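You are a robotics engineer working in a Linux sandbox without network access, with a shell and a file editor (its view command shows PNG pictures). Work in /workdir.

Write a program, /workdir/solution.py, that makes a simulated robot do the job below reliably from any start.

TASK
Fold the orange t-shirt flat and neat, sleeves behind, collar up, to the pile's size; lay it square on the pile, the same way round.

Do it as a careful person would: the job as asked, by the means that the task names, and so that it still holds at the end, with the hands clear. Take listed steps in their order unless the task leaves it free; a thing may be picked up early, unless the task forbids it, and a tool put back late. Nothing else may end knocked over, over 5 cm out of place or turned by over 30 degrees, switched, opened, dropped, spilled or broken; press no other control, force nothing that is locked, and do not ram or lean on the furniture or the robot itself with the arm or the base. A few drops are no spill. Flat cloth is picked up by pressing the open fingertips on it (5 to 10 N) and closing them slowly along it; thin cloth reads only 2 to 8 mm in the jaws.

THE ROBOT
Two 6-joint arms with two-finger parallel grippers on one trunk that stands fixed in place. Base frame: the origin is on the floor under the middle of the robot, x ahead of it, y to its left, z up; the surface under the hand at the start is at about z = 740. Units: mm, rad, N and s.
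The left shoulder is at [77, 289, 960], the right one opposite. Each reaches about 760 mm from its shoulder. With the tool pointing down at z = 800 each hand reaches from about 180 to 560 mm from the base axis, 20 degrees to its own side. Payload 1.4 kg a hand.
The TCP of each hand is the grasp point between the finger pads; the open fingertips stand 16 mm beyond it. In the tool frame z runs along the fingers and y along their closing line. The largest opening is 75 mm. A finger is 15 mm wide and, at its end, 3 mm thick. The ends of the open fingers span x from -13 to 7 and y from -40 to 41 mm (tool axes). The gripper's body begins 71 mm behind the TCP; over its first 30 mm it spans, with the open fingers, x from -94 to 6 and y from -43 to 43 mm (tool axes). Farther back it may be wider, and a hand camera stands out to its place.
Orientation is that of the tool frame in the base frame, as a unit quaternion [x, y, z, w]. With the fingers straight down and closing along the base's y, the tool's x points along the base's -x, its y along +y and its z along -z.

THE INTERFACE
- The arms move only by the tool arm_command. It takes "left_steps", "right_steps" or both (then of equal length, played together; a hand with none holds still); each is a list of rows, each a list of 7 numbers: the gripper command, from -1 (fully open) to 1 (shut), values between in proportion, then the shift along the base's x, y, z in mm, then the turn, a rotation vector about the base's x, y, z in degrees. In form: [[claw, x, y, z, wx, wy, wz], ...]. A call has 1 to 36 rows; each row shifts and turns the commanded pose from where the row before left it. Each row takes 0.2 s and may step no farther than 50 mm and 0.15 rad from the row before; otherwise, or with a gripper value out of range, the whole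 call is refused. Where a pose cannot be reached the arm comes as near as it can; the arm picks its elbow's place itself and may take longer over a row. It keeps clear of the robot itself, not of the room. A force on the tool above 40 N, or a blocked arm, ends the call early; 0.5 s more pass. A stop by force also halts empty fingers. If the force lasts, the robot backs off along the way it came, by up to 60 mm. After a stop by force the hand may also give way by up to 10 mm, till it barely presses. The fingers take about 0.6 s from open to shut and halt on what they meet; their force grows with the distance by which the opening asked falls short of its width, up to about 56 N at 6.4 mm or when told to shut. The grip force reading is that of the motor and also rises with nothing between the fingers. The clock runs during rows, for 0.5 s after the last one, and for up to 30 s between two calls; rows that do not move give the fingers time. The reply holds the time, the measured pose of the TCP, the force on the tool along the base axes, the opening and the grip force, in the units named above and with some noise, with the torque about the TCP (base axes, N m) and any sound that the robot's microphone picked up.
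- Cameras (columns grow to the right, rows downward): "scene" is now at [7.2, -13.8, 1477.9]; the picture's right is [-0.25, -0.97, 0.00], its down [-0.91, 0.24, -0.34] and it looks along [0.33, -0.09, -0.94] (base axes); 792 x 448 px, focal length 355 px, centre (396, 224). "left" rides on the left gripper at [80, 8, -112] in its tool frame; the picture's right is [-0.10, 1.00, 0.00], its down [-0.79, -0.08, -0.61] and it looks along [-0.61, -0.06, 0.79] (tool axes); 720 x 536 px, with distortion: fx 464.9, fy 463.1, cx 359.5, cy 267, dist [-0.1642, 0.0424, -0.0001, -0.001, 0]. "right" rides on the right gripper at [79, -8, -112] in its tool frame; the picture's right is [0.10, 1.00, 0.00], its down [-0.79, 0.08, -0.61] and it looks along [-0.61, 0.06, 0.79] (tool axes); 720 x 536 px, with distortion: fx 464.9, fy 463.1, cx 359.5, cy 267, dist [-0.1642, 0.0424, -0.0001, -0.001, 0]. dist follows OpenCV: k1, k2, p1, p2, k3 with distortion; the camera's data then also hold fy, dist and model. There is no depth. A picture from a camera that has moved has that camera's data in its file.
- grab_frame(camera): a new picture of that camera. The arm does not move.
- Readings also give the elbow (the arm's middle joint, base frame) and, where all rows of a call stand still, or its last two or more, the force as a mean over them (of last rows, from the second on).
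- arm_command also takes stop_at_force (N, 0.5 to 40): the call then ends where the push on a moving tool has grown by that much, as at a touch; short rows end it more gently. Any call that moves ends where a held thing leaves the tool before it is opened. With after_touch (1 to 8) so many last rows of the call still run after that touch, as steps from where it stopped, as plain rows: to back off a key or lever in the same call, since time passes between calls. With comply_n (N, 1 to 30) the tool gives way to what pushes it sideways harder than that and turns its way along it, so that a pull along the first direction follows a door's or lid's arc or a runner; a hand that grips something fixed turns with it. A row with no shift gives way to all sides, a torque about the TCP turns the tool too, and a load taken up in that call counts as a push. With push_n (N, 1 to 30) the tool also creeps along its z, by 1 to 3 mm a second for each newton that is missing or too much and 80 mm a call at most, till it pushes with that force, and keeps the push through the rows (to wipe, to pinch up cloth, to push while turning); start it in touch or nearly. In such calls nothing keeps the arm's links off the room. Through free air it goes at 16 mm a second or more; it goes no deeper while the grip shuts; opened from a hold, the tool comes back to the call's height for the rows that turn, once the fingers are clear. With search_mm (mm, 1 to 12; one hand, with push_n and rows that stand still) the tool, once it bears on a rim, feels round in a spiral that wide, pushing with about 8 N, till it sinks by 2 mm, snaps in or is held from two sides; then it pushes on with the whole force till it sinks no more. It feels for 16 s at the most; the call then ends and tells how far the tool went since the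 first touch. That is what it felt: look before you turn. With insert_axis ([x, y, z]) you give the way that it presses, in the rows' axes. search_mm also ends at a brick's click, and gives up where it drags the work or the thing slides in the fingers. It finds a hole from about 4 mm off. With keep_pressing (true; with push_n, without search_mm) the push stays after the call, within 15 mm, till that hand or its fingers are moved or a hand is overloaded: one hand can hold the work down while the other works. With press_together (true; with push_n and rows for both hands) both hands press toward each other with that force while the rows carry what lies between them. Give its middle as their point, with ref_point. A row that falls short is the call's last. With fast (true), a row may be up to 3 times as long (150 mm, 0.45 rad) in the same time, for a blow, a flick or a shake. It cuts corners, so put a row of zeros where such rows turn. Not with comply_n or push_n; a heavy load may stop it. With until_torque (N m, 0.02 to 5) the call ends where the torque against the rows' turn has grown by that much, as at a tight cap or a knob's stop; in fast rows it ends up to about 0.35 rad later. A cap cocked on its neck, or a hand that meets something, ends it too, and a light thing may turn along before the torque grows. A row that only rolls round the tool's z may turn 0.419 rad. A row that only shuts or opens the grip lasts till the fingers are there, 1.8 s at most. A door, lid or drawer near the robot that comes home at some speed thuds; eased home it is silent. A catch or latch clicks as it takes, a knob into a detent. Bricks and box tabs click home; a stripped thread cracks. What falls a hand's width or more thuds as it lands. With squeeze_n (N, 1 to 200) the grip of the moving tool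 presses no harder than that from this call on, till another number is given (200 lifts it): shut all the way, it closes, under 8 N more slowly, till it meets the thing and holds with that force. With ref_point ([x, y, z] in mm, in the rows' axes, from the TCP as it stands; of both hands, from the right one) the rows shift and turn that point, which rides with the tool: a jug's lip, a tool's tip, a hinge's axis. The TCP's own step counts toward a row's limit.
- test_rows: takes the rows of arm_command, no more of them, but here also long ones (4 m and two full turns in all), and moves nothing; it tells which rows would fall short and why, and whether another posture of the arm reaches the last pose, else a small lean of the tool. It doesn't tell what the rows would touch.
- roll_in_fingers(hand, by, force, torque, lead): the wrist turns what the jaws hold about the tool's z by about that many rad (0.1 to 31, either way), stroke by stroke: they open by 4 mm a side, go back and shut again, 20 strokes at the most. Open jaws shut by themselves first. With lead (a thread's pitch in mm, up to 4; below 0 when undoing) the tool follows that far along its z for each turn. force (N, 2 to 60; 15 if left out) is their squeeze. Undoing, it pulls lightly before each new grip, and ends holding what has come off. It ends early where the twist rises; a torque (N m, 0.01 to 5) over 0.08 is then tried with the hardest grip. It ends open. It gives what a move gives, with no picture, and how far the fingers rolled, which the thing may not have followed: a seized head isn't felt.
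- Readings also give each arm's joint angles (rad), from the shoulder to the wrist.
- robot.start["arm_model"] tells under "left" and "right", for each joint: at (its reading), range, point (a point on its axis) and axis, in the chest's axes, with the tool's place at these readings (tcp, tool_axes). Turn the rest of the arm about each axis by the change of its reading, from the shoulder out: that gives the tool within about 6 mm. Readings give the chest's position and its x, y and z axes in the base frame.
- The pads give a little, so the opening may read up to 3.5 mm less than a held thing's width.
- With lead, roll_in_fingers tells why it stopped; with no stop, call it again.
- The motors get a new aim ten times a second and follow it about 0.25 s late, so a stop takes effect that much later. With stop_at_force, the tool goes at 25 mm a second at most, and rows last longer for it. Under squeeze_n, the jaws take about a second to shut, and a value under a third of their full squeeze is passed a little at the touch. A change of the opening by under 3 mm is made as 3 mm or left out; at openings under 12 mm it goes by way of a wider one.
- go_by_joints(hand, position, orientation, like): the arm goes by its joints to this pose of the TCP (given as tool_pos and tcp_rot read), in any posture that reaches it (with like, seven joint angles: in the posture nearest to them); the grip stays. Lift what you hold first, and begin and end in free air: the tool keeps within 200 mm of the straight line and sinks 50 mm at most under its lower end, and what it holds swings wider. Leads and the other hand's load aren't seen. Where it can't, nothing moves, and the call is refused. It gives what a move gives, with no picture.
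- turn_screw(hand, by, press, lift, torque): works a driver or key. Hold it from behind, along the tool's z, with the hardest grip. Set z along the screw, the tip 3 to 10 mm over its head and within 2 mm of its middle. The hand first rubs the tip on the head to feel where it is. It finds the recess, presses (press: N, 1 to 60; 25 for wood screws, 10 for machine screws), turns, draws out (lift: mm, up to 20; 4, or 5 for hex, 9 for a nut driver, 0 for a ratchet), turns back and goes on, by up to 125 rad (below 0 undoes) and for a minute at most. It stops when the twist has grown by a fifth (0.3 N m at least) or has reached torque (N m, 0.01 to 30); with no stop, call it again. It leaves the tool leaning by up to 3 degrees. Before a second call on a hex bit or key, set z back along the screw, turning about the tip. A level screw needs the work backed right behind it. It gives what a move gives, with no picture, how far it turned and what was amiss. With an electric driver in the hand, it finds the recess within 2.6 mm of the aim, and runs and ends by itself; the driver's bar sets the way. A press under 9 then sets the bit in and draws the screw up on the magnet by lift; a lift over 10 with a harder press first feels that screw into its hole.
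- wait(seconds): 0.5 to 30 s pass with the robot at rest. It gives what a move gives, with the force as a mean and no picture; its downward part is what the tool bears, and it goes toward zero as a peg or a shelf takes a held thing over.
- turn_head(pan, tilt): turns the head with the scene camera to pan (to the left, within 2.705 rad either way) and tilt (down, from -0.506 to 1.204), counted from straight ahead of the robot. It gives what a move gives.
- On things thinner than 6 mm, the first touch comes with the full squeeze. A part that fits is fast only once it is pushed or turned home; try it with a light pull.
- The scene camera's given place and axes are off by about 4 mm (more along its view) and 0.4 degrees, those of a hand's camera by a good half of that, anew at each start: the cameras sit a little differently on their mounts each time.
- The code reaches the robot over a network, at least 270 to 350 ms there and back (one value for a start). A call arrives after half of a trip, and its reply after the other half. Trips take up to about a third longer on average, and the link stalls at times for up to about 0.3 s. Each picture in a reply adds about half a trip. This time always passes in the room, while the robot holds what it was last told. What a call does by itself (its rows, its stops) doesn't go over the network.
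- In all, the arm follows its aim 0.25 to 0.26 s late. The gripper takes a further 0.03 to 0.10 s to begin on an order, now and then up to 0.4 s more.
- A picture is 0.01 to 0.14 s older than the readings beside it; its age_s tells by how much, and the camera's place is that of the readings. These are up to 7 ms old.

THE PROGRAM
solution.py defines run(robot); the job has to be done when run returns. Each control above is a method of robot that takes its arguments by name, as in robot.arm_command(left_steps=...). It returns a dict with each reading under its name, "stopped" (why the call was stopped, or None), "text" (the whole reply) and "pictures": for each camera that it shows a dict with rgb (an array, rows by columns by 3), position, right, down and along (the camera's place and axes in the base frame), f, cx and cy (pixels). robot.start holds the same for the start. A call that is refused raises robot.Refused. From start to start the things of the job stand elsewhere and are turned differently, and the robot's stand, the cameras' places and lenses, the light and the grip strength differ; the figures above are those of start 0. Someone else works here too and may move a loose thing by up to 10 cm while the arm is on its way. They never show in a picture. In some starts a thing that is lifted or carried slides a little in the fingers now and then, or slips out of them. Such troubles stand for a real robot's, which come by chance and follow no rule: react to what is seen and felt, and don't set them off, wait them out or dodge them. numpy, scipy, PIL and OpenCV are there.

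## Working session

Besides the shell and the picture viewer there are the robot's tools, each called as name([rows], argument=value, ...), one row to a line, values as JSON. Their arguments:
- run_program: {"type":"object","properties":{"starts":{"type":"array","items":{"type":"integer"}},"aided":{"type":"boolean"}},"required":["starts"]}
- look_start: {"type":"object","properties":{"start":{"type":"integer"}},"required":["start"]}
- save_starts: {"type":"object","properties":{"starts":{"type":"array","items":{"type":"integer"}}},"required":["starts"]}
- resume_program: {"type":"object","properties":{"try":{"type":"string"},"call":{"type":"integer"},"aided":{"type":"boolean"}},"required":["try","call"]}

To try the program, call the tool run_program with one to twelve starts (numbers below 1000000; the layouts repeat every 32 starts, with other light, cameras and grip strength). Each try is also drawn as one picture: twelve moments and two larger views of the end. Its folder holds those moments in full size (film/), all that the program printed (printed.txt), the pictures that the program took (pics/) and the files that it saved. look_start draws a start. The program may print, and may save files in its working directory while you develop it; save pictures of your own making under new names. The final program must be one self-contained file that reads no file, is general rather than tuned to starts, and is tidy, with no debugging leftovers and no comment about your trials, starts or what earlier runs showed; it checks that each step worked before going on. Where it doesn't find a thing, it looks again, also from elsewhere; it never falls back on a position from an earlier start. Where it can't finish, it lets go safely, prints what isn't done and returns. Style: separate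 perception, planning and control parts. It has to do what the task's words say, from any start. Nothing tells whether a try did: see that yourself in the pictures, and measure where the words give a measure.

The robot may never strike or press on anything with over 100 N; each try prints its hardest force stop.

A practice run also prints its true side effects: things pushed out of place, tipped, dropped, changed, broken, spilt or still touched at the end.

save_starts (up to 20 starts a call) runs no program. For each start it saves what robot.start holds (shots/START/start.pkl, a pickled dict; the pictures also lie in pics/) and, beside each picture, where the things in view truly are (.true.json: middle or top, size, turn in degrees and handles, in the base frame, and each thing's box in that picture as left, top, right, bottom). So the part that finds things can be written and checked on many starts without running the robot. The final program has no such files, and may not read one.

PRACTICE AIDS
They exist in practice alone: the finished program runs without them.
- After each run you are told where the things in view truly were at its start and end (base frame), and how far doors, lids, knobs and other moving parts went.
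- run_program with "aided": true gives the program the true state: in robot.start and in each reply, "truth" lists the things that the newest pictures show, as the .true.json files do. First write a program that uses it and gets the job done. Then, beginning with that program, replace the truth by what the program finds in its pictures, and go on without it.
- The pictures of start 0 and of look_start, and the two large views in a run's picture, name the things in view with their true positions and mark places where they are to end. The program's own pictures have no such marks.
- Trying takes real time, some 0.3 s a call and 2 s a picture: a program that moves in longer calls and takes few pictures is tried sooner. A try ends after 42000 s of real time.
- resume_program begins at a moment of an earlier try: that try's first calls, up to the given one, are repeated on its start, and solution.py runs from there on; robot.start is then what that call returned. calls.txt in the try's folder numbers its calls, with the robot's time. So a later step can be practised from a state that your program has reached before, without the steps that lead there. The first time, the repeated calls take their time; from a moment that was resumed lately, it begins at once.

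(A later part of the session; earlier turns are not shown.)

View /tmp/s2.png

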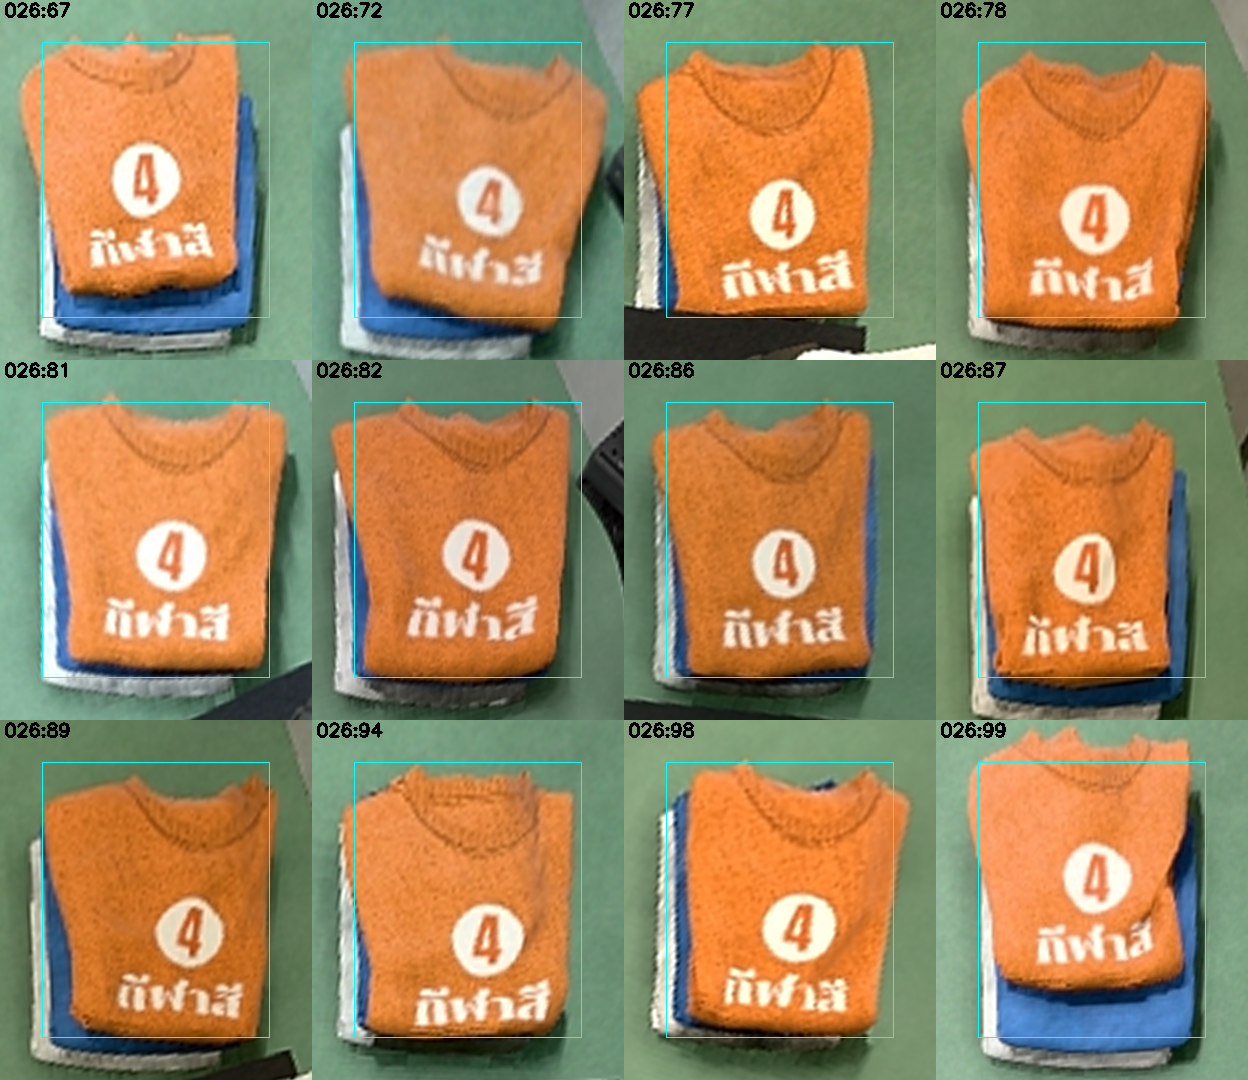

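```bash
cd /workdir/fin; ls; cat a_head.py b_see.py
```

```text
a_head.py
b2.py
b3.py
b4.py
b5.py
b_see.py
build.sh
c_plan.py
cal.py
cal2.py
d_ctl.py
e_job.py
ed.py
ends.py
fake3.py
fake4.py
fill.py
fill2.py
g1.py
hang.py
log.txt
mkres.py
piles.py
press.py
r1.py
r2.py
r3.py
r4.py
r5.py
r6.py
r7.py
rv.py
seq.py
st2.py
stages.py
strips.py
sumr.sh
t_all.py
t_ch.py
t_fold.py
t_neg.py
t_wr2.py
t_wr3.py
tab.py
tries.py
truec.py
turned.py
wr.py
x1.py
xdev.py
xdev2.py
xg.py
xl.py
xr.py
"""Fold a T-shirt, sides and sleeves behind and then in half, and lay it on the pile.

The shirt is slid round till its collar points to the left. Each side is pinched along its fold line, lifted till
it hangs, and laid back on itself, so that it ends underneath. The strip that this leaves is pinched at its middle,
hangs doubled from the hand, is drawn over the pile with the collar on top, and is stroked smooth there.

Units are mm, N and degrees. A Frame on a garment has u from its lower edge toward the collar, v to the left of that.
"""
import contextlib
import math
from collections import namedtuple

import cv2
import numpy as np
from scipy.optimize import minimize
from scipy.spatial import cKDTree
from scipy.spatial.transform import Rotation

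TABLE_Z = 740.0
PILE_HEIGHT = 42.0
HANDS = ("left", "right")
FULL_OPENING = 75.0
TIP = np.array([-3.0, 0.0, 16.0])      # middle of the fingertips, in tool axes
UP = np.array([0.0, 0.0, 1.0])


class Setback(Exception):
    """A step went wrong; it may be tried again after a new look."""


class Unfinished(Exception):
    """The job cannot be carried on; the message says what is not done."""


# ---------------------------------------------------------------- geometry

def turn(axis, degrees):
    axis = np.asarray(axis, float)
    return cv2.Rodrigues(axis * math.radians(degrees) / np.linalg.norm(axis))[0]


def rotvec(matrix):
    return Rotation.from_matrix(matrix).as_rotvec()


def pointing_down(yaw):
    """Fingers straight down, closing along the v of a frame that is turned by yaw."""
    return turn(UP, yaw) @ np.diag([-1.0, 1.0, -1.0])


def yaw_of(tool):
    return math.degrees(math.atan2(-tool[0, 1], tool[1, 1]))


def wrapped(degrees):
    return (degrees + 180.0) % 360.0 - 180.0


def at_height(point, height):
    return np.array([point[0], point[1], TABLE_Z + height])


class Frame:
    """A level frame; calling it gives the base-frame point at (u, v, height over the table)."""

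    def __init__(self, origin, angle):
        self.origin = at_height(origin, 0.0)
        self.angle = wrapped(angle)
        self.u, self.v, _ = turn(UP, angle).T

    def __call__(self, u, v, height=0.0):
        return self.origin + u * self.u + v * self.v + height * UP

    def moved(self, u, v, angle=0.0):
        return Frame(self(u, v), self.angle + angle)

    def local(self, points):
        return (np.asarray(points)[..., :2] - self.origin[:2]) @ np.array([self.u[:2], self.v[:2]]).T

    def placed(self, points):
        return points @ np.array([self.u[:2], self.v[:2]]) + self.origin[:2]

    def toward(self, other, part, pivot):
        """The frame on its way to the other one, its point (pivot, 0) going in a straight line."""
        middle = (1 - part) * self(pivot, 0) + part * other(pivot, 0)
        return Frame(middle, self.angle + part * wrapped(other.angle - self.angle)).moved(-pivot, 0)


# ---------------------------------------------------------------- perception

VIEW_X, VIEW_Y, VIEW_STEP = (140.0, 900.0), (-720.0, 640.0), 2.0
CLEAR_ROWS = 180        # rows of a hand camera's picture that the fingers never cover

Shirt = namedtuple("Shirt", "frame length width outline")       # the outline is in the frame's own axes
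HalfFolded = namedtuple("HalfFolded", "frame outline fold")     # fold: the folded edge as a line, v over u
Oblong = namedtuple("Oblong", "frame length width outline")
Strip = namedtuple("Strip", "frame length width outline middle chest centre")
Draped = namedtuple("Draped", "reach collar fold")      # u of the collar; v of the middle at the collar, at the fold


def square(size):
    return np.ones((size, size), np.uint8)


def opened(mask, size):
    return cv2.morphologyEx(mask.astype(np.uint8), cv2.MORPH_OPEN, square(size))


def colours(image):
    """Masks of the orange shirt, the blue shirt on the pile and the green table."""
    r, g, b = cv2.split(image)
    return ((r > 1.15 * g) & (r > 1.4 * b) & (r > 50),
            (b > 1.2 * g) & (b > 1.6 * r) & (b > 60),
            (g > 1.08 * r) & (g > 1.04 * b) & (g > 35))


def contour(mask, least_pixels):
    """Row and column of the pixels round the largest patch of the mask, or None."""
    contours = cv2.findContours(opened(mask, 3), cv2.RETR_EXTERNAL, cv2.CHAIN_APPROX_NONE)[0]
    largest = max(contours, key=cv2.contourArea, default=None)
    if largest is None or cv2.contourArea(largest) < least_pixels:
        return None
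    return largest[:, 0, ::-1]


class View:
    """A scene picture resampled on a level plane (rows along x, columns along y), split by colour."""

    def __init__(self, picture, height):
        x = np.arange(*VIEW_X, VIEW_STEP, dtype=np.float32)[:, None]
        y = np.arange(*VIEW_Y, VIEW_STEP, dtype=np.float32)[None, :]
        eye = np.asarray(picture["position"], float)

        def along(name):
            axis = picture[name]
            return (x - eye[0]) * axis[0] + (y - eye[1]) * axis[1] + (TABLE_Z + height - eye[2]) * axis[2]

        depth = along("along")
        column = (picture["cx"] + picture["f"] * along("right") / depth).astype(np.float32)
        row = (picture["cy"] + picture["f"] * along("down") / depth).astype(np.float32)
        image = cv2.remap(np.ascontiguousarray(picture["rgb"]), column, row, cv2.INTER_LINEAR)
        self.eye, self.height = eye, height
        self.image = cv2.blur(image.astype(np.float32), (2, 2))
        self.orange, self.blue, self.table = colours(self.image)

    @staticmethod
    def points(pixels):
        return (pixels - 0.5) * VIEW_STEP + [VIEW_X[0], VIEW_Y[0]]

    def outline(self, mask):
        pixels = contour(mask, 3000)
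        return None if pixels is None else self.points(pixels)

    def free_outline(self):
        """The part of the shirt's outline that borders on the table, not on something in front of it."""
        pixels = contour(self.orange, 1500)
        if pixels is None:
            return None
        other = cv2.dilate(opened(~self.orange & ~self.table, 5), square(9))
        free = pixels[other[pixels[:, 0], pixels[:, 1]] == 0]
        return self.points(free) if len(free) > 40 else None

    def patch(self, frame, u, v, raised=0.0):
        """The picture on a grid of the frame, raised over the view's plane: rows at the given u, columns at v."""
        points = frame.placed(np.stack(np.meshgrid(u, v, indexing="ij"), axis=-1))
        points += (points - self.eye[:2]) * raised / (self.eye[2] - TABLE_Z - self.height - raised)
        pixels = ((points - [VIEW_X[0], VIEW_Y[0]]) / VIEW_STEP + 0.5).astype(np.float32)
        return cv2.remap(self.image, pixels[..., 1], pixels[..., 0], cv2.INTER_LINEAR)

    def near_edge(self):
        """The x at which the table top comes into sight in front of the robot."""
        ahead = slice(int((-150 - VIEW_Y[0]) / VIEW_STEP), int((300 - VIEW_Y[0]) / VIEW_STEP))
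        covered = (self.table | self.orange)[:, ahead].mean(axis=1) > 0.9
        return VIEW_X[0] + VIEW_STEP * np.argmax(covered)

    def pure(self, mask):
        """The pixels of the mask that have its usual hue and are not dark, unlike an arm in the cloth's glow."""
        if not mask.any():
            return mask
        light = self.image.sum(axis=2) + 1
        hue = self.image / light[..., None]
        usual = np.abs(hue - np.median(hue[mask], axis=0)).sum(axis=2) < 0.09
        return mask & usual & (light > 0.6 * np.median(light[mask]))

    def shift_since(self, earlier, colour):
        """The area that the thing of that colour has bared or newly covered since the earlier view."""
        covered = self.pure(getattr(self, colour)) & earlier.pure(earlier.table)
        bared = earlier.pure(getattr(earlier, colour)) & self.pure(self.table)
        return opened(covered | bared, 5).sum() * VIEW_STEP ** 2


def fit_line(points):
    """Slope and offset of the second coordinate over the first, leaving out stray points."""
    kept = points
    for _ in range(3):
        line = np.polyfit(kept[:, 0], kept[:, 1], 1)
        miss = np.abs(np.polyval(line, points[:, 0]) - points[:, 1])
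        kept = points[miss <= max(2.0, 2.0 * np.median(miss))]
    return line


def mirror_axes(outline):
    """Frames along the likeliest mirror axes of an outline, the best first."""
    tree, middle = cKDTree(outline), (outline.max(axis=0) + outline.min(axis=0)) / 2

    def frame_at(axis):
        return Frame(middle, axis[0]).moved(0, axis[1])

    def asymmetry(axis, cap=40):
        frame = frame_at(axis)
        return np.minimum(tree.query(frame.placed(frame.local(outline[::8]) * [1, -1]))[0], cap).mean()

    guesses = [min(((angle, shift) for angle in range(first, first + 45, 5) for shift in (-30, -10, 10, 30)),
                   key=asymmetry) for first in range(-25, 155, 45)]
    for axis in sorted(guesses, key=asymmetry):
        for cap in (30, 8):
            options = {"initial_simplex": np.array(axis) + [[0, 0], [cap / 8, 0], [0, cap / 2]], "xatol": 0.1}
            axis = minimize(asymmetry, axis, (cap,), "Nelder-Mead", options=options).x
        if asymmetry(axis, 8) < 7.0:
            yield frame_at(axis)


def through_collar(frame, outline, width, sides):
    """The frame set from the hem's middle (as the unfolded sides show it) through the middle of the collar."""
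    own = frame.local(outline)
    u, v = own.T
    edges = [side * v[(u > 25) & (u < 110) & (np.abs(side * v - width / 2) < 25)] for side in sides]
    shifts = [side * (np.median(edge) - width / 2) for side, edge in zip(sides, edges) if len(edge) > 15]
    hem = np.array([65.0, np.mean(shifts) if shifts else 0.0])
    points = [own[(np.abs(side * v - 60) < 25) & (u > 0.8 * u.max())] for side in (1, -1)]
    if min(map(len, points)) < 10:
        return frame
    neck = np.mean([point[point[:, 0] > point[:, 0].max() - 5].mean(axis=0) for point in points], axis=0)
    slope = (neck[1] - hem[1]) / (neck[0] - hem[0])
    return frame.moved(0, hem[1] - slope * hem[0], math.degrees(math.atan(slope)))


def find_shirt(view, known):
    """The spread-out shirt: a mirror-like outline with sleeves wider than its body, sized as a known one. Or None."""
    outline = view.free_outline()
    for frame in () if outline is None else mirror_axes(outline):
        u, v = frame.local(outline).T
        if u[np.argmax(np.abs(v))] < (u.min() + u.max()) / 2:
            frame, u, v = frame.moved(0, 0, 180), -u, -v
        length = u.max() - u.min()
        body = np.abs(v[(u > u.min() + 0.1 * length) & (u < u.min() + 0.5 * length)])
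        if len(body) < 40:
            continue
        width = 2 * np.median(body)
        if np.abs(v).max() < 0.65 * width or length < 1.1 * width:
            continue
        if known and max(abs(length / known.length - 1), abs(width / known.width - 1)) > 0.075:
            continue
        hem = u[(u < u.min() + 25) & (np.abs(v) < 0.4 * width)]
        frame = through_collar(frame.moved(np.median(hem) if len(hem) > 20 else u.min(), 0), outline, width, (1, -1))
        own = frame.local(outline)
        return Shirt(frame, own[:, 0].max(), width, own)
    return None


def find_wrinkle(view, shirt):
    """The side (1 or -1) on which a wrinkle's shadow runs across the spread-out shirt; None if it is smooth."""
    u, v = np.arange(0.15, 0.8, 0.0045) * shirt.length, np.arange(0.2, 0.36, 0.006) * shirt.width
    shadows = {}
    for side in (1, -1):
        shade = np.log(view.patch(shirt.frame, u, side * v).sum(axis=2) + 1)
        slope = np.gradient(cv2.GaussianBlur(shade, (0, 0), 1.0), axis=0)
        shadows[side] = cv2.GaussianBlur(np.abs(cv2.blur(slope, (7, 1))), (0, 0), 1.5).mean(axis=1).max()
    side = max(shadows, key=shadows.get)
    return side if shadows[side] > 0.014 else None


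def follow(shape, frame, outline):
    """The frame shifted and turned till the shape (in its axes) lies on the outline, and the share that does."""
    tree = cKDTree(outline)
    shape = shape[::4]
    for reach in (80, 50, 30, 30, 20, 20, 12, 12, 8, 8, 8):
        distance, index = tree.query(frame.placed(shape))
        near = distance < reach
        if near.sum() < 10:
            return frame, 0.0
        own, seen = shape[near], outline[index[near]]
        a, b = own - own.mean(axis=0), seen - seen.mean(axis=0)
        angle = math.degrees(math.atan2(np.sum(a[:, 0] * b[:, 1] - a[:, 1] * b[:, 0]), np.sum(a * b)))
        frame = Frame(seen.mean(axis=0), angle).moved(*-own.mean(axis=0))
    return frame, np.mean(tree.query(frame.placed(shape))[0] < 10)


def find_half_folded(view, shirt):
    """The shirt with the side at its +v folded under, known by its other side. None if it does not lie so."""
    outline = view.free_outline()
    if outline is None:
        return None
    shape = shirt.outline[shirt.outline[:, 1] < 50]
    centred = shirt.frame.moved(*shirt.frame.local(outline).mean(axis=0) - shape.mean(axis=0) - [0, 55])
    frame, share = max((follow(shape, guess, outline) for guess in (shirt.frame, centred)), key=lambda fit: fit[1])
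    if share < 0.55:
        return None
    frame = through_collar(frame, outline, shirt.width, (-1,))
    own = frame.local(outline)
    edge = own[(own[:, 0] > 30) & (own[:, 0] < 0.9 * shirt.length) & (own[:, 1] > 35)]
    if len(edge) < 40 or np.percentile(edge[:, 1], 80) > 0.42 * shirt.width:
        return None
    return HalfFolded(frame, outline, fit_line(edge))


def find_oblong(outline, angle):
    """A folded garment that lies lengthwise roughly along angle; the frame is in the middle of its lower edge."""
    if outline is None:
        return None
    middle, _, tilt = cv2.minAreaRect(outline.astype(np.float32))
    frame = Frame(middle, (tilt - angle + 45) % 90 - 45 + angle)
    own = frame.local(outline)
    half = own.max(axis=0)
    sides = [own[(np.abs(own[:, 0] + 0.08 * half[0]) < 0.72 * half[0]) & (side * own[:, 1] > 0)] for side in (1, -1)]
    if min(map(len, sides)) < 20:
        return None
    left, right = (fit_line(side) for side in sides)
    frame = frame.moved(0, (left[1] + right[1]) / 2, math.degrees(math.atan((left[0] + right[0]) / 2)))
    u, v = frame.local(outline).T
    width = left[1] - right[1]
    lower = u[(u < 0) & (np.abs(v) < 0.4 * width)]
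    if len(lower) < 10:
        return None
    start = np.percentile(lower, 35)
    return Oblong(frame.moved(start, 0), u.max() - start, width, outline)


def collar_contrast(view, oblong):
    """How strongly a collar's band shows against the plain cloth in the upper end of a folded garment."""
    image = view.patch(oblong.frame, np.arange(0.62, 0.9, 0.01) * oblong.length, np.arange(-20.0, 21.0, 2.0))
    shade = np.log(image.sum(axis=2).mean(axis=1) + 1)
    return np.max(np.minimum(shade[:-10], shade[10:]) - shade[5:-5])


def find_pile(view):
    """The top shirt of the pile, its frame pointing to its collar. None if it is not seen whole."""
    outline = view.outline(view.blue)
    oblongs = [oblong for oblong in (find_oblong(outline, angle) for angle in (0, 90, 180, 270))
               if oblong is not None and 1.12 < oblong.length / oblong.width < 1.45]
    return max(oblongs, key=lambda oblong: collar_contrast(view, oblong), default=None)


def sides_at(oblong, part):
    """The v of the left and the right side of a folded garment at that part of its length, or None."""
    own = oblong.frame.local(oblong.outline) - [part * oblong.length, 0]
    own = own[np.abs(own[:, 0]) < min(50, 0.55 * (1 - part) * oblong.length)]
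    middle = (own[:, 1].max() + own[:, 1].min()) / 2
    sides = [own[side * (own[:, 1] - middle) > 40] for side in (1, -1)]
    return np.array([fit_line(side)[1] for side in sides]) if min(map(len, sides)) > 15 else None


def print_middle(view, oblong):
    """The v of the middle of the print on the chest, which marks the shirt's centre line."""
    v = np.arange(6 - oblong.width / 2, oblong.width / 2 - 6, 2.0)
    image = view.patch(oblong.frame, np.arange(0.48, 0.76, 0.004) * oblong.length, v, raised=9.0)
    white = np.nonzero((image[..., 2] > 0.7 * image[..., 0]) & ~colours(image)[2])[1]
    return float(np.mean(np.percentile(v[white], [3, 97]))) if len(white) > 100 else 0.0


def find_strip(view, shirt):
    """The shirt with both sides folded under, with the v of its sides half way and at the chest. Else None."""
    oblong = find_oblong(view.outline(view.orange), shirt.frame.angle)
    if oblong is None or abs(oblong.length / shirt.length - 1) > 0.12 or oblong.width > 0.6 * shirt.width:
        return None
    middle, chest = sides_at(oblong, 0.48), sides_at(oblong, 0.84)
    return None if middle is None or chest is None else Strip(*oblong, middle, chest, print_middle(view, oblong))


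def last_edge(cloth, clear):
    """For each row, the index of its last cloth pixel; NaN where something in front hides what lies beyond it."""
    last = cloth.shape[1] - 1 - np.argmax(cloth[:, ::-1], axis=1)
    beyond = np.minimum(last + 4, cloth.shape[1] - 1)
    return np.where(cloth.any(axis=1) & clear[np.arange(len(last)), beyond], last, np.nan)


def find_draped(view, centre, grip, strip):
    """Where the shirt lies on the pile while the hand, at u = grip, still holds its fold. None if it is not seen."""
    u, v = np.arange(-150.0, 230.0, 2.0), np.arange(-170.0, 171.0, 2.0)
    image = view.patch(centre, u, v)
    orange, blue, table = colours(image)
    cloth = opened(orange, 3) > 0
    left = v[0] + 2 * last_edge(cloth, blue | table | (image.min(axis=2) > 110))
    right = v[-1] - 2 * last_edge(cloth[:, ::-1], (blue | table)[:, ::-1])
    ends = u[0] + 2 * last_edge(cloth.T, (blue | table).T)
    if np.isfinite(ends).sum() < 15:
        return None
    reach = np.nanpercentile(ends, 85)

    def middle(start, end, width):
        band = (u > start) & (u < end)
        both = band & (left - right > 0.75 * width)
        if both.sum() >= 6:
            return np.median(left[both] + right[both]) / 2
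        return np.nanmedian(left[band]) - width / 2 if np.isfinite(left[band]).sum() >= 4 else None

    collar = middle(reach - 95, reach - 35, np.ptp(strip.chest))
    fold = middle(grip + 5, grip + 60, np.ptp(strip.middle))
    return None if collar is None or fold is None else Draped(reach, collar, fold)


def find_pleat(view, package):
    """The (u, v) of the sharpest lengthwise shadow in the plain cloth of the folded shirt; None if it is smooth."""
    u, v = np.arange(0.2 * package.length, 0.74 * package.length, 2.0), np.arange(-58.0, 59.0, 2.0)
    image = view.patch(package.frame, u, v, raised=8.0)
    r, g, b = cv2.split(image + 1)
    plain = cv2.erode(opened(colours(image)[0] & (b / r < np.median(b / r) + 0.1), 7), square(3))
    slope = np.gradient(cv2.GaussianBlur(np.log(r + g), (0, 0), 1.0), axis=1) * plain
    shadow = cv2.GaussianBlur(np.abs(cv2.blur(slope, (1, 7))), (0, 0), 3.0)
    row, column = np.unravel_index(shadow.argmax(), shadow.shape)
    return (u[row], v[column]) if shadow.max() > 0.025 else None


def edge_misses(package, pile):
    """How far the lower, right, upper and left edge of the folded shirt lie beyond those of the pile.

    Seen at a slant, its thick sides widen the shirt's outline by about 5 mm all round.
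    """
    own, under = (pile.frame.local(oblong.outline) for oblong in (package, pile))
    return np.concatenate([under.min(axis=0) - own.min(axis=0), own.max(axis=0) - under.max(axis=0)]) - 5


def close_outline(picture, height):
    """The cloth's edge that a hand camera sees ahead of its fingers, as points on a level plane."""
    r, g, b = cv2.split(cv2.blur(picture["rgb"][:CLEAR_ROWS].astype(np.float32), (3, 3)))
    pixels = contour((r > 1.15 * g) & (r > 1.4 * b) & (r > 30), 2000)
    if pixels is None:
        return None
    printed = cv2.dilate(((r > 0.95 * g) & (b > 0.7 * r) & (r > 215)).astype(np.uint8), square(11))
    inside = (pixels > 2).all(axis=1) & (pixels < np.array(r.shape) - 3).all(axis=1)
    pixels = pixels[inside & (printed[pixels[:, 0], pixels[:, 1]] == 0)]
    if len(pixels) < 120:
        return None
    pixels = pixels[::len(pixels) // 60, ::-1].astype(float)
    lens = np.array([[picture["f"], 0, picture["cx"]], [0, picture.get("fy", picture["f"]), picture["cy"]], [0, 0, 1]])
    flat = cv2.undistortPoints(pixels[:, None], lens, np.asarray(picture.get("dist", np.zeros(5)), float))[:, 0]
    rays = flat @ np.array([picture["right"], picture["down"]]) + picture["along"]
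    eye = np.asarray(picture["position"], float)
    return (eye + rays * (TABLE_Z + height - eye[2]) / rays[:, 2:])[:, :2]


def hand_bias(picture, height, tip, outline, expected):
    """What to add to a place in the scene view for this hand to meet it, from an edge that both cameras see."""
    points = close_outline(picture, height)
    if points is None:
        return None
    weights = 1 / (1 + np.sum((points - picture["position"][:2]) ** 2, axis=1) / 50 ** 2)
    weights /= weights.sum()
    tree = cKDTree(outline)

    def misses(guess):
        return tree.query((points - tip[:2]) @ turn(UP, guess[2])[:2, :2].T + tip[:2] - guess[:2])[0]

    def cost(guess, cap):
        doubt = np.sum((guess[:2] - expected) ** 2) / 25 ** 2 + (guess[2] / 8) ** 2
        return weights @ np.minimum(misses(guess), cap) ** 2 + doubt

    steps = range(-30, 31, 5)
    best = min((np.append(expected + [x, y], 0.0) for x in steps for y in steps), key=lambda guess: cost(guess, 10))
    simplex = best + np.vstack([np.zeros(3), 3 * np.eye(3)])
    best = minimize(cost, best, (5,), "Nelder-Mead", options={"initial_simplex": simplex, "xatol": 0.2}).x
    return best[:2] if weights @ (misses(best) < 4) > 0.7 else None
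```

```bash
cd /workdir/fin; cat c_plan.py d_ctl.py
```

```text
# ---------------------------------------------------------------- planning

SIDE_GRIPS = {"left": 0.905, "right": 0.06}     # along the shirt, as parts of its length
SIDE_TILTS = {"left": 0.0, "right": 2.0}        # against the sag of the wrist, so that both fingertips bear
SIDE_OPENING = 45.0
HALF_OPENING = 72.0
FLAP_OVERLAP = 13.0
FIRST_DRAW = (-12.0, 0.0)       # v of the hand over the pile's far and near end: the hanging collar drifts to the left

# How far inward and how high each hand goes to fold the first side under.
FIRST_WAYS = {"left": ((4, 22), (92, 120), (205, 155), (102, 81), (14, 20), (-22, 10)),
              "right": ((4, 22), (85, 108), (190, 140), (95, 73), (14, 20), (-22, 10))}

# A pose of the fingertips, the opening there and the length of the rows that lead to it. None means as before.
Key = namedtuple("Key", "tip tool opening step", defaults=(None, None, 45.0))


class Arm:
    """Closed-form reach test of one arm, with its dimensions taken from the arm model."""

    def __init__(self, model, chest):
        point = np.array(model["point"]) + chest
        axis = np.array(model["axis"])
        tool = np.array(model["tool_axes"]).T
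        self.base = point[0, :2]
        self.shoulder = np.array([np.linalg.norm(point[1, :2] - self.base), point[1, 2]])
        self.upper = np.linalg.norm(point[3] - point[1])
        self.fore = np.linalg.norm(point[4] - point[3])
        wrist = point[6] + axis[6] * np.dot(point[5] - point[6], axis[6])
        self.link = np.linalg.norm(wrist - point[4])
        self.wrist = tool.T @ (wrist - np.array(model["tcp"]) - chest)
        bend = math.acos(np.dot(point[3] - point[1], point[4] - point[3]) / self.upper / self.fore)
        self.elbow_offset = model["at"][3] - bend
        self.pitch_limit = model["range"][4][1] - 0.08
        self.roll_limit = model["range"][6][1] - 0.06

    def heading(self, point):
        return math.degrees(math.atan2(point[1] - self.base[1], point[0] - self.base[0]))

    def reaches(self, tip, tool):
        wrist = tip + tool @ (self.wrist - TIP)
        out = wrist[:2] - self.base
        radius = np.linalg.norm(out)
        pitch = math.atan2(tool[:2, 2] @ out / radius, tool[2, 2]) % (2 * math.pi)
        r = radius - self.link * math.sin(pitch) - self.shoulder[0]
        z = wrist[2] - self.link * math.cos(pitch) - self.shoulder[1]
        cos_bend = (r * r + z * z - self.upper ** 2 - self.fore ** 2) / (2 * self.upper * self.fore)
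        if not -0.96 < cos_bend < 0.88:
            return False
        bend = math.acos(cos_bend)
        shoulder = math.atan2(r, z) - math.atan2(self.fore * math.sin(bend), self.upper + self.fore * cos_bend)
        return abs(pitch - shoulder - bend - self.elbow_offset) < self.pitch_limit

    def can_roll(self, tip, tool):
        """Whether the last joint can turn the fingers that way."""
        out = (tip + tool @ (self.wrist - TIP))[:2] - self.base
        unrolled = np.cross([-out[1], out[0], 0.0], tool[:, 2])
        return unrolled @ tool[:, 0] > math.cos(self.roll_limit) * np.linalg.norm(unrolled)

    def leaned(self, tip, tool, axis=None):
        """The tool orientation nearest to the given one, leaning outward, that reaches the tip; or None."""
        side = np.array([tip[1] - self.base[1], self.base[0] - tip[0], 0.0])
        axis = side if axis is None or axis @ side == 0 else axis * np.sign(axis @ side)
        candidates = (turn(axis, lean) @ tool for lean in range(70))
        return next((candidate for candidate in candidates if self.reaches(tip, candidate)), None)

    def level_tool(self, tip, yaw):
        """Fingers down, leaning no more than the reach needs, if possible with both fingertips at one height."""
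        tool = pointing_down(yaw)
        leaned = self.leaned(tip + 15 * UP, tool, tool[:, 1])
        if leaned is None or leaned[2, 2] > -math.cos(math.radians(35)):
            leaned = self.leaned(tip + 15 * UP, tool)
        return tool if leaned is None else leaned

    def sink(self, tip, force):
        """How far the aim must lie under a surface for this soft arm to press on it with that force."""
        radius = np.linalg.norm(tip[:2] - self.base)
        return float(np.clip(force / 0.7 * (radius / 290.0) ** 1.4, 7.0, 32.0))


def work_place(table_edge, pile):
    """Where the shirt's hem is to lie for folding: collar to the left, on the table, clear of the pile."""
    left_most = max(pile.frame(u, pile.width / 2)[1] for u in (0, pile.length))
    return Frame((max(402.0, table_edge + 160), max(-185.0, left_most + 62)), 94)


def lies_at(shirt, goal):
    return abs(wrapped(shirt.frame.angle - 90)) < 13 and np.linalg.norm(shirt.frame.origin - goal.origin) < 85


def plan_turn(arms, shirt, goal):
    """Keys that press on two points of the shirt and slide it, flat and taut, to the frame goal."""
    start = shirt.frame
    points, yaws = {}, {}
    for hand, v, x, span, twist in (("left", 0.435, 605, (0.6, 0.7), 45), ("right", -0.315, 262, (0.125, 0.29), 100)):
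        u = (x - start(0, v * shirt.width)[0]) / max(start.u[0], 0.5)
        points[hand] = np.array([np.clip(u, span[0] * shirt.length, span[1] * shirt.length), v * shirt.width])
        yaws[hand] = arms[hand].heading(start(*points[hand])) - twist
    middle = np.mean(list(points.values()), axis=0)
    keys = {hand: [] for hand in HANDS}
    for part in np.linspace(0, 1, 7):
        frame = start.toward(goal, part, shirt.length / 2)
        for hand, point in points.items():
            tip = frame(*(point + 6 * part * (point - middle) / np.linalg.norm(point - middle)))
            tool = pointing_down(yaws[hand] + wrapped(frame.angle - start.angle))
            keys[hand].append(Key(tip - arms[hand].sink(tip, 6.0) * UP, tool, 0.0, 32.0 if part else 11.0))
    return keys


def plan_stretch(arms, shirt, side):
    """Keys that press on both ends of one side of the shirt and draw it taut."""
    keys = {}
    for hand, part, pull, twist in (("left", 0.84, 32.0, 180), ("right", 0.1, -16.0, 0)):
        tips = [shirt.frame(part * shirt.length + way, side * 0.32 * shirt.width) for way in (0, pull)]
        tool = arms[hand].level_tool(tips[-1], shirt.frame.angle - twist)
        keys[hand] = [Key(tip - arms[hand].sink(tip, 6.0) * UP, tool, 0.0, 11.0) for tip in tips]
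    return keys


def strip_widths(shirt, pile):
    """Width between the side folds at each hand.

    It is the pile's at the shoulders. Half way down, the two flaps just overlap, so that one pinch takes them both.
    """
    chest, middle = np.ptp(pile.frame.local(pile.outline)[:, 1]) + 2, shirt.width / 2 - FLAP_OVERLAP
    slope = (chest - middle) / (0.85 - 0.48)
    return {hand: middle + slope * (SIDE_GRIPS[hand] - 0.48) for hand in HANDS}


def plan_first_side(shirt, pile):
    """The fold line's distance from the centre line at each hand, and the hands' ways.

    At the shoulder the line lies a little farther out, to keep the sleeve clear of the second fold.
    """
    widths = strip_widths(shirt, pile)
    return {"left": widths["left"] / 2 + 2, "right": widths["right"] / 2 - 2}, FIRST_WAYS


def plan_second_side(shirt, pile, first_fold):
    """The same for the second side. It makes up for the first, and goes no farther than the cloth between allows."""
    lines, ways = {}, {}
    for (hand, width), back in zip(strip_widths(shirt, pile).items(), (0, 12)):
        folded = np.polyval(first_fold, SIDE_GRIPS[hand] * shirt.length)
        lines[hand] = float(np.clip(width - folded, width / 2 - 8, width / 2 + 8))
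        span = lines[hand] + folded - SIDE_OPENING / 2
        ways[hand] = ((2, 22), (0.65 * span, 0.78 * span), (span + back + 14, span + 16), (span + back - 2, span + 2),
                      (back + 12, 20), (back - 6, 10))
    return lines, ways


def side_spot(arm, hand, frame, u, v):
    """The pose in which a hand pinches the shirt's side at (u, v)."""
    tip = frame(u, v)
    tool = arm.level_tool(tip, frame.angle - (180 if hand == "left" else 0))
    return Key(tip, tool @ turn([1, 0, 0], SIDE_TILTS[hand]), SIDE_OPENING)


def plan_side_fold(grips, tools, inward, ways):
    """Keys that lift the pinched line over the shirt till the flap hangs free, and lay it back on the flap.

    The hands keep the line between them taut.
    """
    apart = math.dist(grips["left"][:2], grips["right"][:2]) + 9
    along = np.cross(inward, UP)
    along *= np.sign(along @ (grips["left"] - grips["right"]))
    keys = {hand: [] for hand in HANDS}
    for i, points in enumerate(zip(*(ways[hand] for hand in HANDS))):
        left, right = (at_height(grips[hand], height) + over * inward for hand, (over, height) in zip(HANDS, points))
        gap = (left - right) @ along
        more = math.sqrt(apart ** 2 - math.dist(left, right) ** 2 + gap ** 2) - gap
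        for hand, tip in zip(HANDS, (left + more / 2 * along, right - more / 2 * along)):
            keys[hand].append(Key(tip, None if i else tools[hand], None, 40.0 if i < 3 else 30.0))
    return keys


def half_line(strip):
    """The (u, v) at which to pinch the strip: where its flaps overlap, with the collar's half a little longer."""
    middle = strip.middle.mean()
    return strip.length / 2 - 11, middle + float(np.clip(0.5 * (middle - strip.centre), -3, 3))


class Laying:
    """Keys that draw the doubled shirt, hanging from the hand, over the pile from its far end.

    far and near are how much to the left of the pile's middle the hand passes over its two ends. The hand keeps
    the lean that it picked the shirt up with, and lies square to the pile, as far as its wrist allows.
    """

    def __init__(self, arm, centre, tool, hanging):
        self.centre, self.hanging = centre, hanging
        self.grip = 27 - hanging / 2        # the u at which the draw ends, short of the pile's near edge
        upright = pointing_down(centre.angle - 90)
        lean = rotvec(turn(UP, centre.angle - 90 - yaw_of(tool)) @ tool @ upright.T)
        tools = [cv2.Rodrigues(part * lean)[0] @ upright for part in np.linspace(1, 0, 11)]
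        tools += [turn(UP, more) @ upright for more in range(90)]
        self.tool = next((own for own in tools if arm.can_roll(centre(self.grip - 50, 0), own)), tools[-1])

    def key(self, u, v, height, step):
        """Close to the trunk the hand leans away from it."""
        tip = self.centre(u, v, PILE_HEIGHT + height)
        return Key(tip, turn(self.centre.v, np.interp(tip[0], [193, 215], [22, 0])) @ self.tool, None, step)

    def above(self, far):
        return self.key(1.07 * self.hanging, far, self.hanging + 55, 35.0)

    def aside(self):
        """Out of the camera's view of the pile, the shirt hanging clear of it."""
        return Key(at_height((230, -490), PILE_HEIGHT + self.hanging + 55), self.tool, None, 35.0)

    def draw(self, far, near):
        return [self.key(1.02 * self.hanging, far, self.hanging - 5, 25.0),
                self.key(0.26 * self.hanging, (far + near) / 2, 0.51 * self.hanging, 28.0),
                self.key(self.grip, near, 35, 25.0)]

    def lift(self, near):
        return [self.key(0.26 * self.hanging, near, 0.61 * self.hanging, 35.0),
                self.key(0.66 * self.hanging, near, self.hanging + 25, 35.0)]

    def set_down(self, overhang, near):
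        """Pulls the collar, which overhangs the pile's far edge, home and lowers the fold."""
        return self.key(self.grip - float(np.clip(overhang, 12, 45)), near, 20, 15.0)


def plan_smoothing(arm, frame, length, pleat=None):
    """Spots from which the fingers spread across the folded shirt: along its middle, or astride a pleat."""
    if pleat is None:
        points, opening = [(part * length, 0.0) for part in (0.72, 0.45, 0.16)], 42.0
    else:
        u, v = np.clip(pleat, [0.16 * length + 20, -20], [0.72 * length - 20, 20])
        points, opening = [(u + 20, v), (u - 20, v)], 34.0
    tips = [frame(u, v, PILE_HEIGHT + 16) for u, v in points]
    return [Key(tip, arm.level_tool(tip, frame.angle), opening) for tip in tips]


# ---------------------------------------------------------------- control

HEAD_POSES = ((-0.1, 1.1), (-0.45, 1.0), (0.25, 1.0))
PINCH_TILTS = (0.0, 4.0, -4.0, 8.0, -8.0, 0.0)


class Eyes:
    """Turns the head and takes the pictures."""

    def __init__(self, robot):
        self.robot = robot
        self.head = None
        self.face(HEAD_POSES[0])

    def face(self, pose):
        if pose != self.head:
            self.robot.turn_head(pan=pose[0], tilt=pose[1])
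            self.head = pose

    def picture(self, camera):
        return self.robot.grab_frame(camera=camera)["pictures"][camera]

    def search(self, finder, height):
        """What the finder makes of the scene, if need be with the head turned elsewhere, and the last view."""
        for pose in HEAD_POSES:
            self.face(pose)
            view = View(self.picture("scene"), height)
            found = finder(view)
            if found is not None:
                break
        return found, view

    def find(self, name, finder, height):
        found, view = self.search(finder, height)
        if found is None:
            raise Setback(name + " is not seen")
        return found, view

    def has_moved(self, earlier, colour):
        return View(self.picture("scene"), earlier.height).shift_since(earlier, colour) > 2500


class Hands:
    """Moves the fingertips of one or both hands through key poses."""

    def __init__(self, robot):
        self.robot = robot
        self.reading = robot.start
        chest = np.array(self.reading["chest position"])
        self.arms = {hand: Arm(self.reading["arm_model"][hand], chest) for hand in HANDS}
        self.aim = {hand: Key(*self.pose(hand), min(self.width(hand), FULL_OPENING)) for hand in HANDS}
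        self.unsure = set()     # hands whose aim was taken from a reading under load

    def pose(self, hand):
        tool = Rotation.from_quat(self.reading[hand + "_tcp_rot"]).as_matrix()
        return np.array(self.reading[hand + "_tool_pos"], float) + tool @ TIP, tool

    def width(self, hand):
        return float(self.reading[hand + "_width"])

    def holds(self, hand):
        return self.aim[hand].opening == 0 and self.width(hand) >= 1.3

    def adopt(self, hand):
        self.aim[hand] = Key(*self.pose(hand), self.aim[hand].opening)

    def reachable(self, hand, key):
        tool = self.arms[hand].leaned(key.tip, key.tool)
        return key if tool is None else key._replace(tool=tool)

    def between(self, starts, goals):
        """Evenly spaced poses from starts to goals."""
        turns = {hand: rotvec(goal.tool @ starts[hand].tool.T) for hand, goal in goals.items()}
        count = max(max(math.ceil(np.linalg.norm(goal.tip - starts[hand].tip) / goal.step - 1e-6),
                        math.ceil(np.linalg.norm(turns[hand]) / 0.135), 1) for hand, goal in goals.items())
        return [{hand: self.reachable(hand, Key(
            (1 - part) * starts[hand].tip + part * goal.tip,
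            cv2.Rodrigues(part * turns[hand])[0] @ starts[hand].tool,
            (1 - part) * starts[hand].opening + part * goal.opening)) for hand, goal in goals.items()}
            for part in np.arange(1, count + 1) / count]

    @staticmethod
    def rows(starts, goals):
        """One row for each hand, or as many equal ones as the limits of a row ask for."""
        steps = {hand: (goal.tip - goal.tool @ TIP - starts[hand].tip + starts[hand].tool @ TIP,
                        rotvec(goal.tool @ starts[hand].tool.T)) for hand, goal in goals.items()}
        count = max(max(math.ceil(np.linalg.norm(shift) / 49.5), math.ceil(np.linalg.norm(spin) / 0.148), 1)
                    for shift, spin in steps.values())
        return [{hand: [float(np.clip(1 - 2 * goals[hand].opening / FULL_OPENING, -1, 1)),
                        *map(float, shift / count), *map(float, np.degrees(spin / count))]
                 for hand, (shift, spin) in steps.items()}] * count

    def move(self, keys):
        """Plays the keys (a list for each hand). False if a stop or a row that fell short cut the move off."""
        poses, last = [], self.aim
        for step in zip(*keys.values()):
            goals = {hand: self.reachable(hand, Key(
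                key.tip, last[hand].tool if key.tool is None else key.tool,
                last[hand].opening if key.opening is None else key.opening, key.step))
                for hand, key in zip(keys, step)}
            poses += self.between(last, goals)
            last = goals
        while poses:
            rows, aim = [], dict(self.aim)
            while poses and len(rows) + len(more := self.rows(aim, poses[0])) <= 36:
                rows += more
                aim.update(poses.pop(0))
            self.reading = self.robot.arm_command(**{hand + "_steps": [row[hand] for row in rows] for hand in keys})
            self.aim = aim
            if self.reading["stopped"] or "out of reach" in self.reading["text"]:
                for hand in keys:
                    self.adopt(hand)
                self.unsure.update(keys)
                return False
        return True

    def go(self, keys, holding=False):
        """Like move, but after a cut it carries on to the keys that are left. False if held cloth is lost."""
        while True:
            whole = self.move(keys)
            if holding and not all(map(self.holds, keys)):
                return False
            hand, own = next(iter(keys.items()))
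            nearest = int(np.argmin([np.linalg.norm(key.tip - self.aim[hand].tip) for key in own]))
            if whole or nearest == len(own) - 1:
                return True
            keys = {hand: own[nearest + 1:] for hand, own in keys.items()}

    def carry(self, hand, keys):
        if not self.go({hand: keys}, holding=True):
            raise Setback("the shirt slipped out of the fingers")

    def hover(self, spots, way=85.0, height=20.0):
        """Brings the fingertips from above to just over the spots (a Key for each hand)."""
        return self.move({hand: [spot._replace(tip=spot.tip + way * UP, step=50.0),
                                 spot._replace(tip=spot.tip + height * UP, step=35.0)]
                          for hand, spot in spots.items()})

    def rise(self, hands, heights):
        self.go({hand: [Key(at_height(self.aim[hand].tip, height)) for height in heights] for hand in hands})

    def stroke(self, hand, spot, shift, force, tilt):
        """Keys that press the open fingertips on the spot and shut them slowly, the hand moving by shift meanwhile.

        The aim is tipped against the way the soft arm gives. It bobs a little, since a row that stands still
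        would wait for the fingers.
        """
        arm = self.arms[hand]
        sink, outward = arm.sink(spot.tip, force), Frame(arm.base, arm.heading(spot.tip))
        tool = turn(outward.v, 0.095 * sink - 0.08 * shift @ outward.u) @ spot.tool @ turn([1, 0, 0], tilt)
        low = spot.tip + (self.aim[hand].tip - self.pose(hand)[0]) * [0.6, 0.6, 0.0] - sink * UP
        openings = [spot.opening, *np.arange(spot.opening - 7, 9, -7), 0.0, 0.0, 0.0]
        return [Key(low, tool, spot.opening, 11.0)] + [
            Key(low + shift * (1 - opening / spot.opening) - 1.2 * (-1) ** i * UP, tool, opening)
            for i, opening in enumerate(openings)]

    def pinch(self, spots, shift, force, wanted, least):
        """Pinches up the cloth till the jaws read the wanted thickness of all its plies, or in the end the least.

        A hand that misses a ply strokes the cloth smooth again and tries another tilt.
        """
        for tilt, enough in zip(PINCH_TILTS, np.linspace(wanted, least, len(PINCH_TILTS))):
            if not self.hover(spots, way=45.0):
                continue
            strokes = {hand: self.stroke(hand, spot, shift, force, tilt) for hand, spot in spots.items()}
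            self.move({hand: keys[:1] for hand, keys in strokes.items()})
            self.move({hand: keys[1:] for hand, keys in strokes.items()})
            spots = {hand: spot for hand, spot in spots.items() if not enough <= self.width(hand) < 16}
            if not spots:
                return
            self.move({hand: strokes[hand][:0:-1] + [spot._replace(tip=spot.tip + 20 * UP, step=15.0)]
                       for hand, spot in spots.items()})
        raise Setback("the cloth could not be pinched up")

    def spread(self, hand, spot, force):
        """Presses the fingertips on the spot and opens them slowly, which draws the cloth between them flat."""
        if self.hover({hand: spot}, way=55.0, height=32.0):
            low = self.stroke(hand, spot, np.zeros(3), force, 0.0)[0]
            openings = [*np.arange(spot.opening + 7, FULL_OPENING - 3, 7), *[FULL_OPENING] * 3]
            if self.move({hand: [low]}):
                self.move({hand: [Key(low.tip - 1.2 * (-1) ** i * UP, None, opening)
                                  for i, opening in enumerate(openings)]})
        over = spot.tip[2] - TABLE_Z
        self.go({hand: [Key(at_height(self.aim[hand].tip, over + 24), step=15.0),
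                        Key(at_height(self.aim[hand].tip, over + 60))]})

    def release(self, hands, sweep, opening=30.0):
        """Opens the fingers and lifts them off; each hand sweeps its tuck of cloth flat on the way."""
        keys = {}
        for hand in hands:
            tip = self.aim[hand].tip.copy()
            tip[2] = max(tip[2], self.pose(hand)[0][2] - 6)
            keys[hand] = [Key(tip + part * sweep + height * UP, None, opening)
                          for part, height in ((0.1, 1.5), (0.4, 3), (0.7, 5), (0.9, 12), (1, 25), (1, 50), (1, 98))]
        self.go(keys)

    def park(self, hands=HANDS):
        """Takes the hands out of the camera's view of the table."""
        ways = {"left": at_height((380, 340), 150), "right": at_height((320, -330), 190)}
        places = {"left": Key(at_height((280, 490), 160), pointing_down(-45), None, 50.0),
                  "right": Key(at_height((215, -490), 210), pointing_down(20), None, 50.0)}
        self.go({hand: [Key(ways[hand], pointing_down(np.clip(yaw_of(self.aim[hand].tool), -70, 70)), None, 50.0),
                        places[hand]] for hand in hands})
        for hand in self.unsure.intersection(hands):
            self.adopt(hand)
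        self.unsure.difference_update(hands)

    def withdraw(self):
        """Lowers and lets go of whatever the hands hold, and takes them away."""
        for hand in filter(self.holds, HANDS):
            self.rise([hand], [min(self.aim[hand].tip[2] - TABLE_Z, PILE_HEIGHT + 20)])
            self.release([hand], np.zeros(3))
        low = [hand for hand in HANDS if self.aim[hand].tip[2] < TABLE_Z + 90]
        if low:
            self.rise(low, [110])
        self.park()
```

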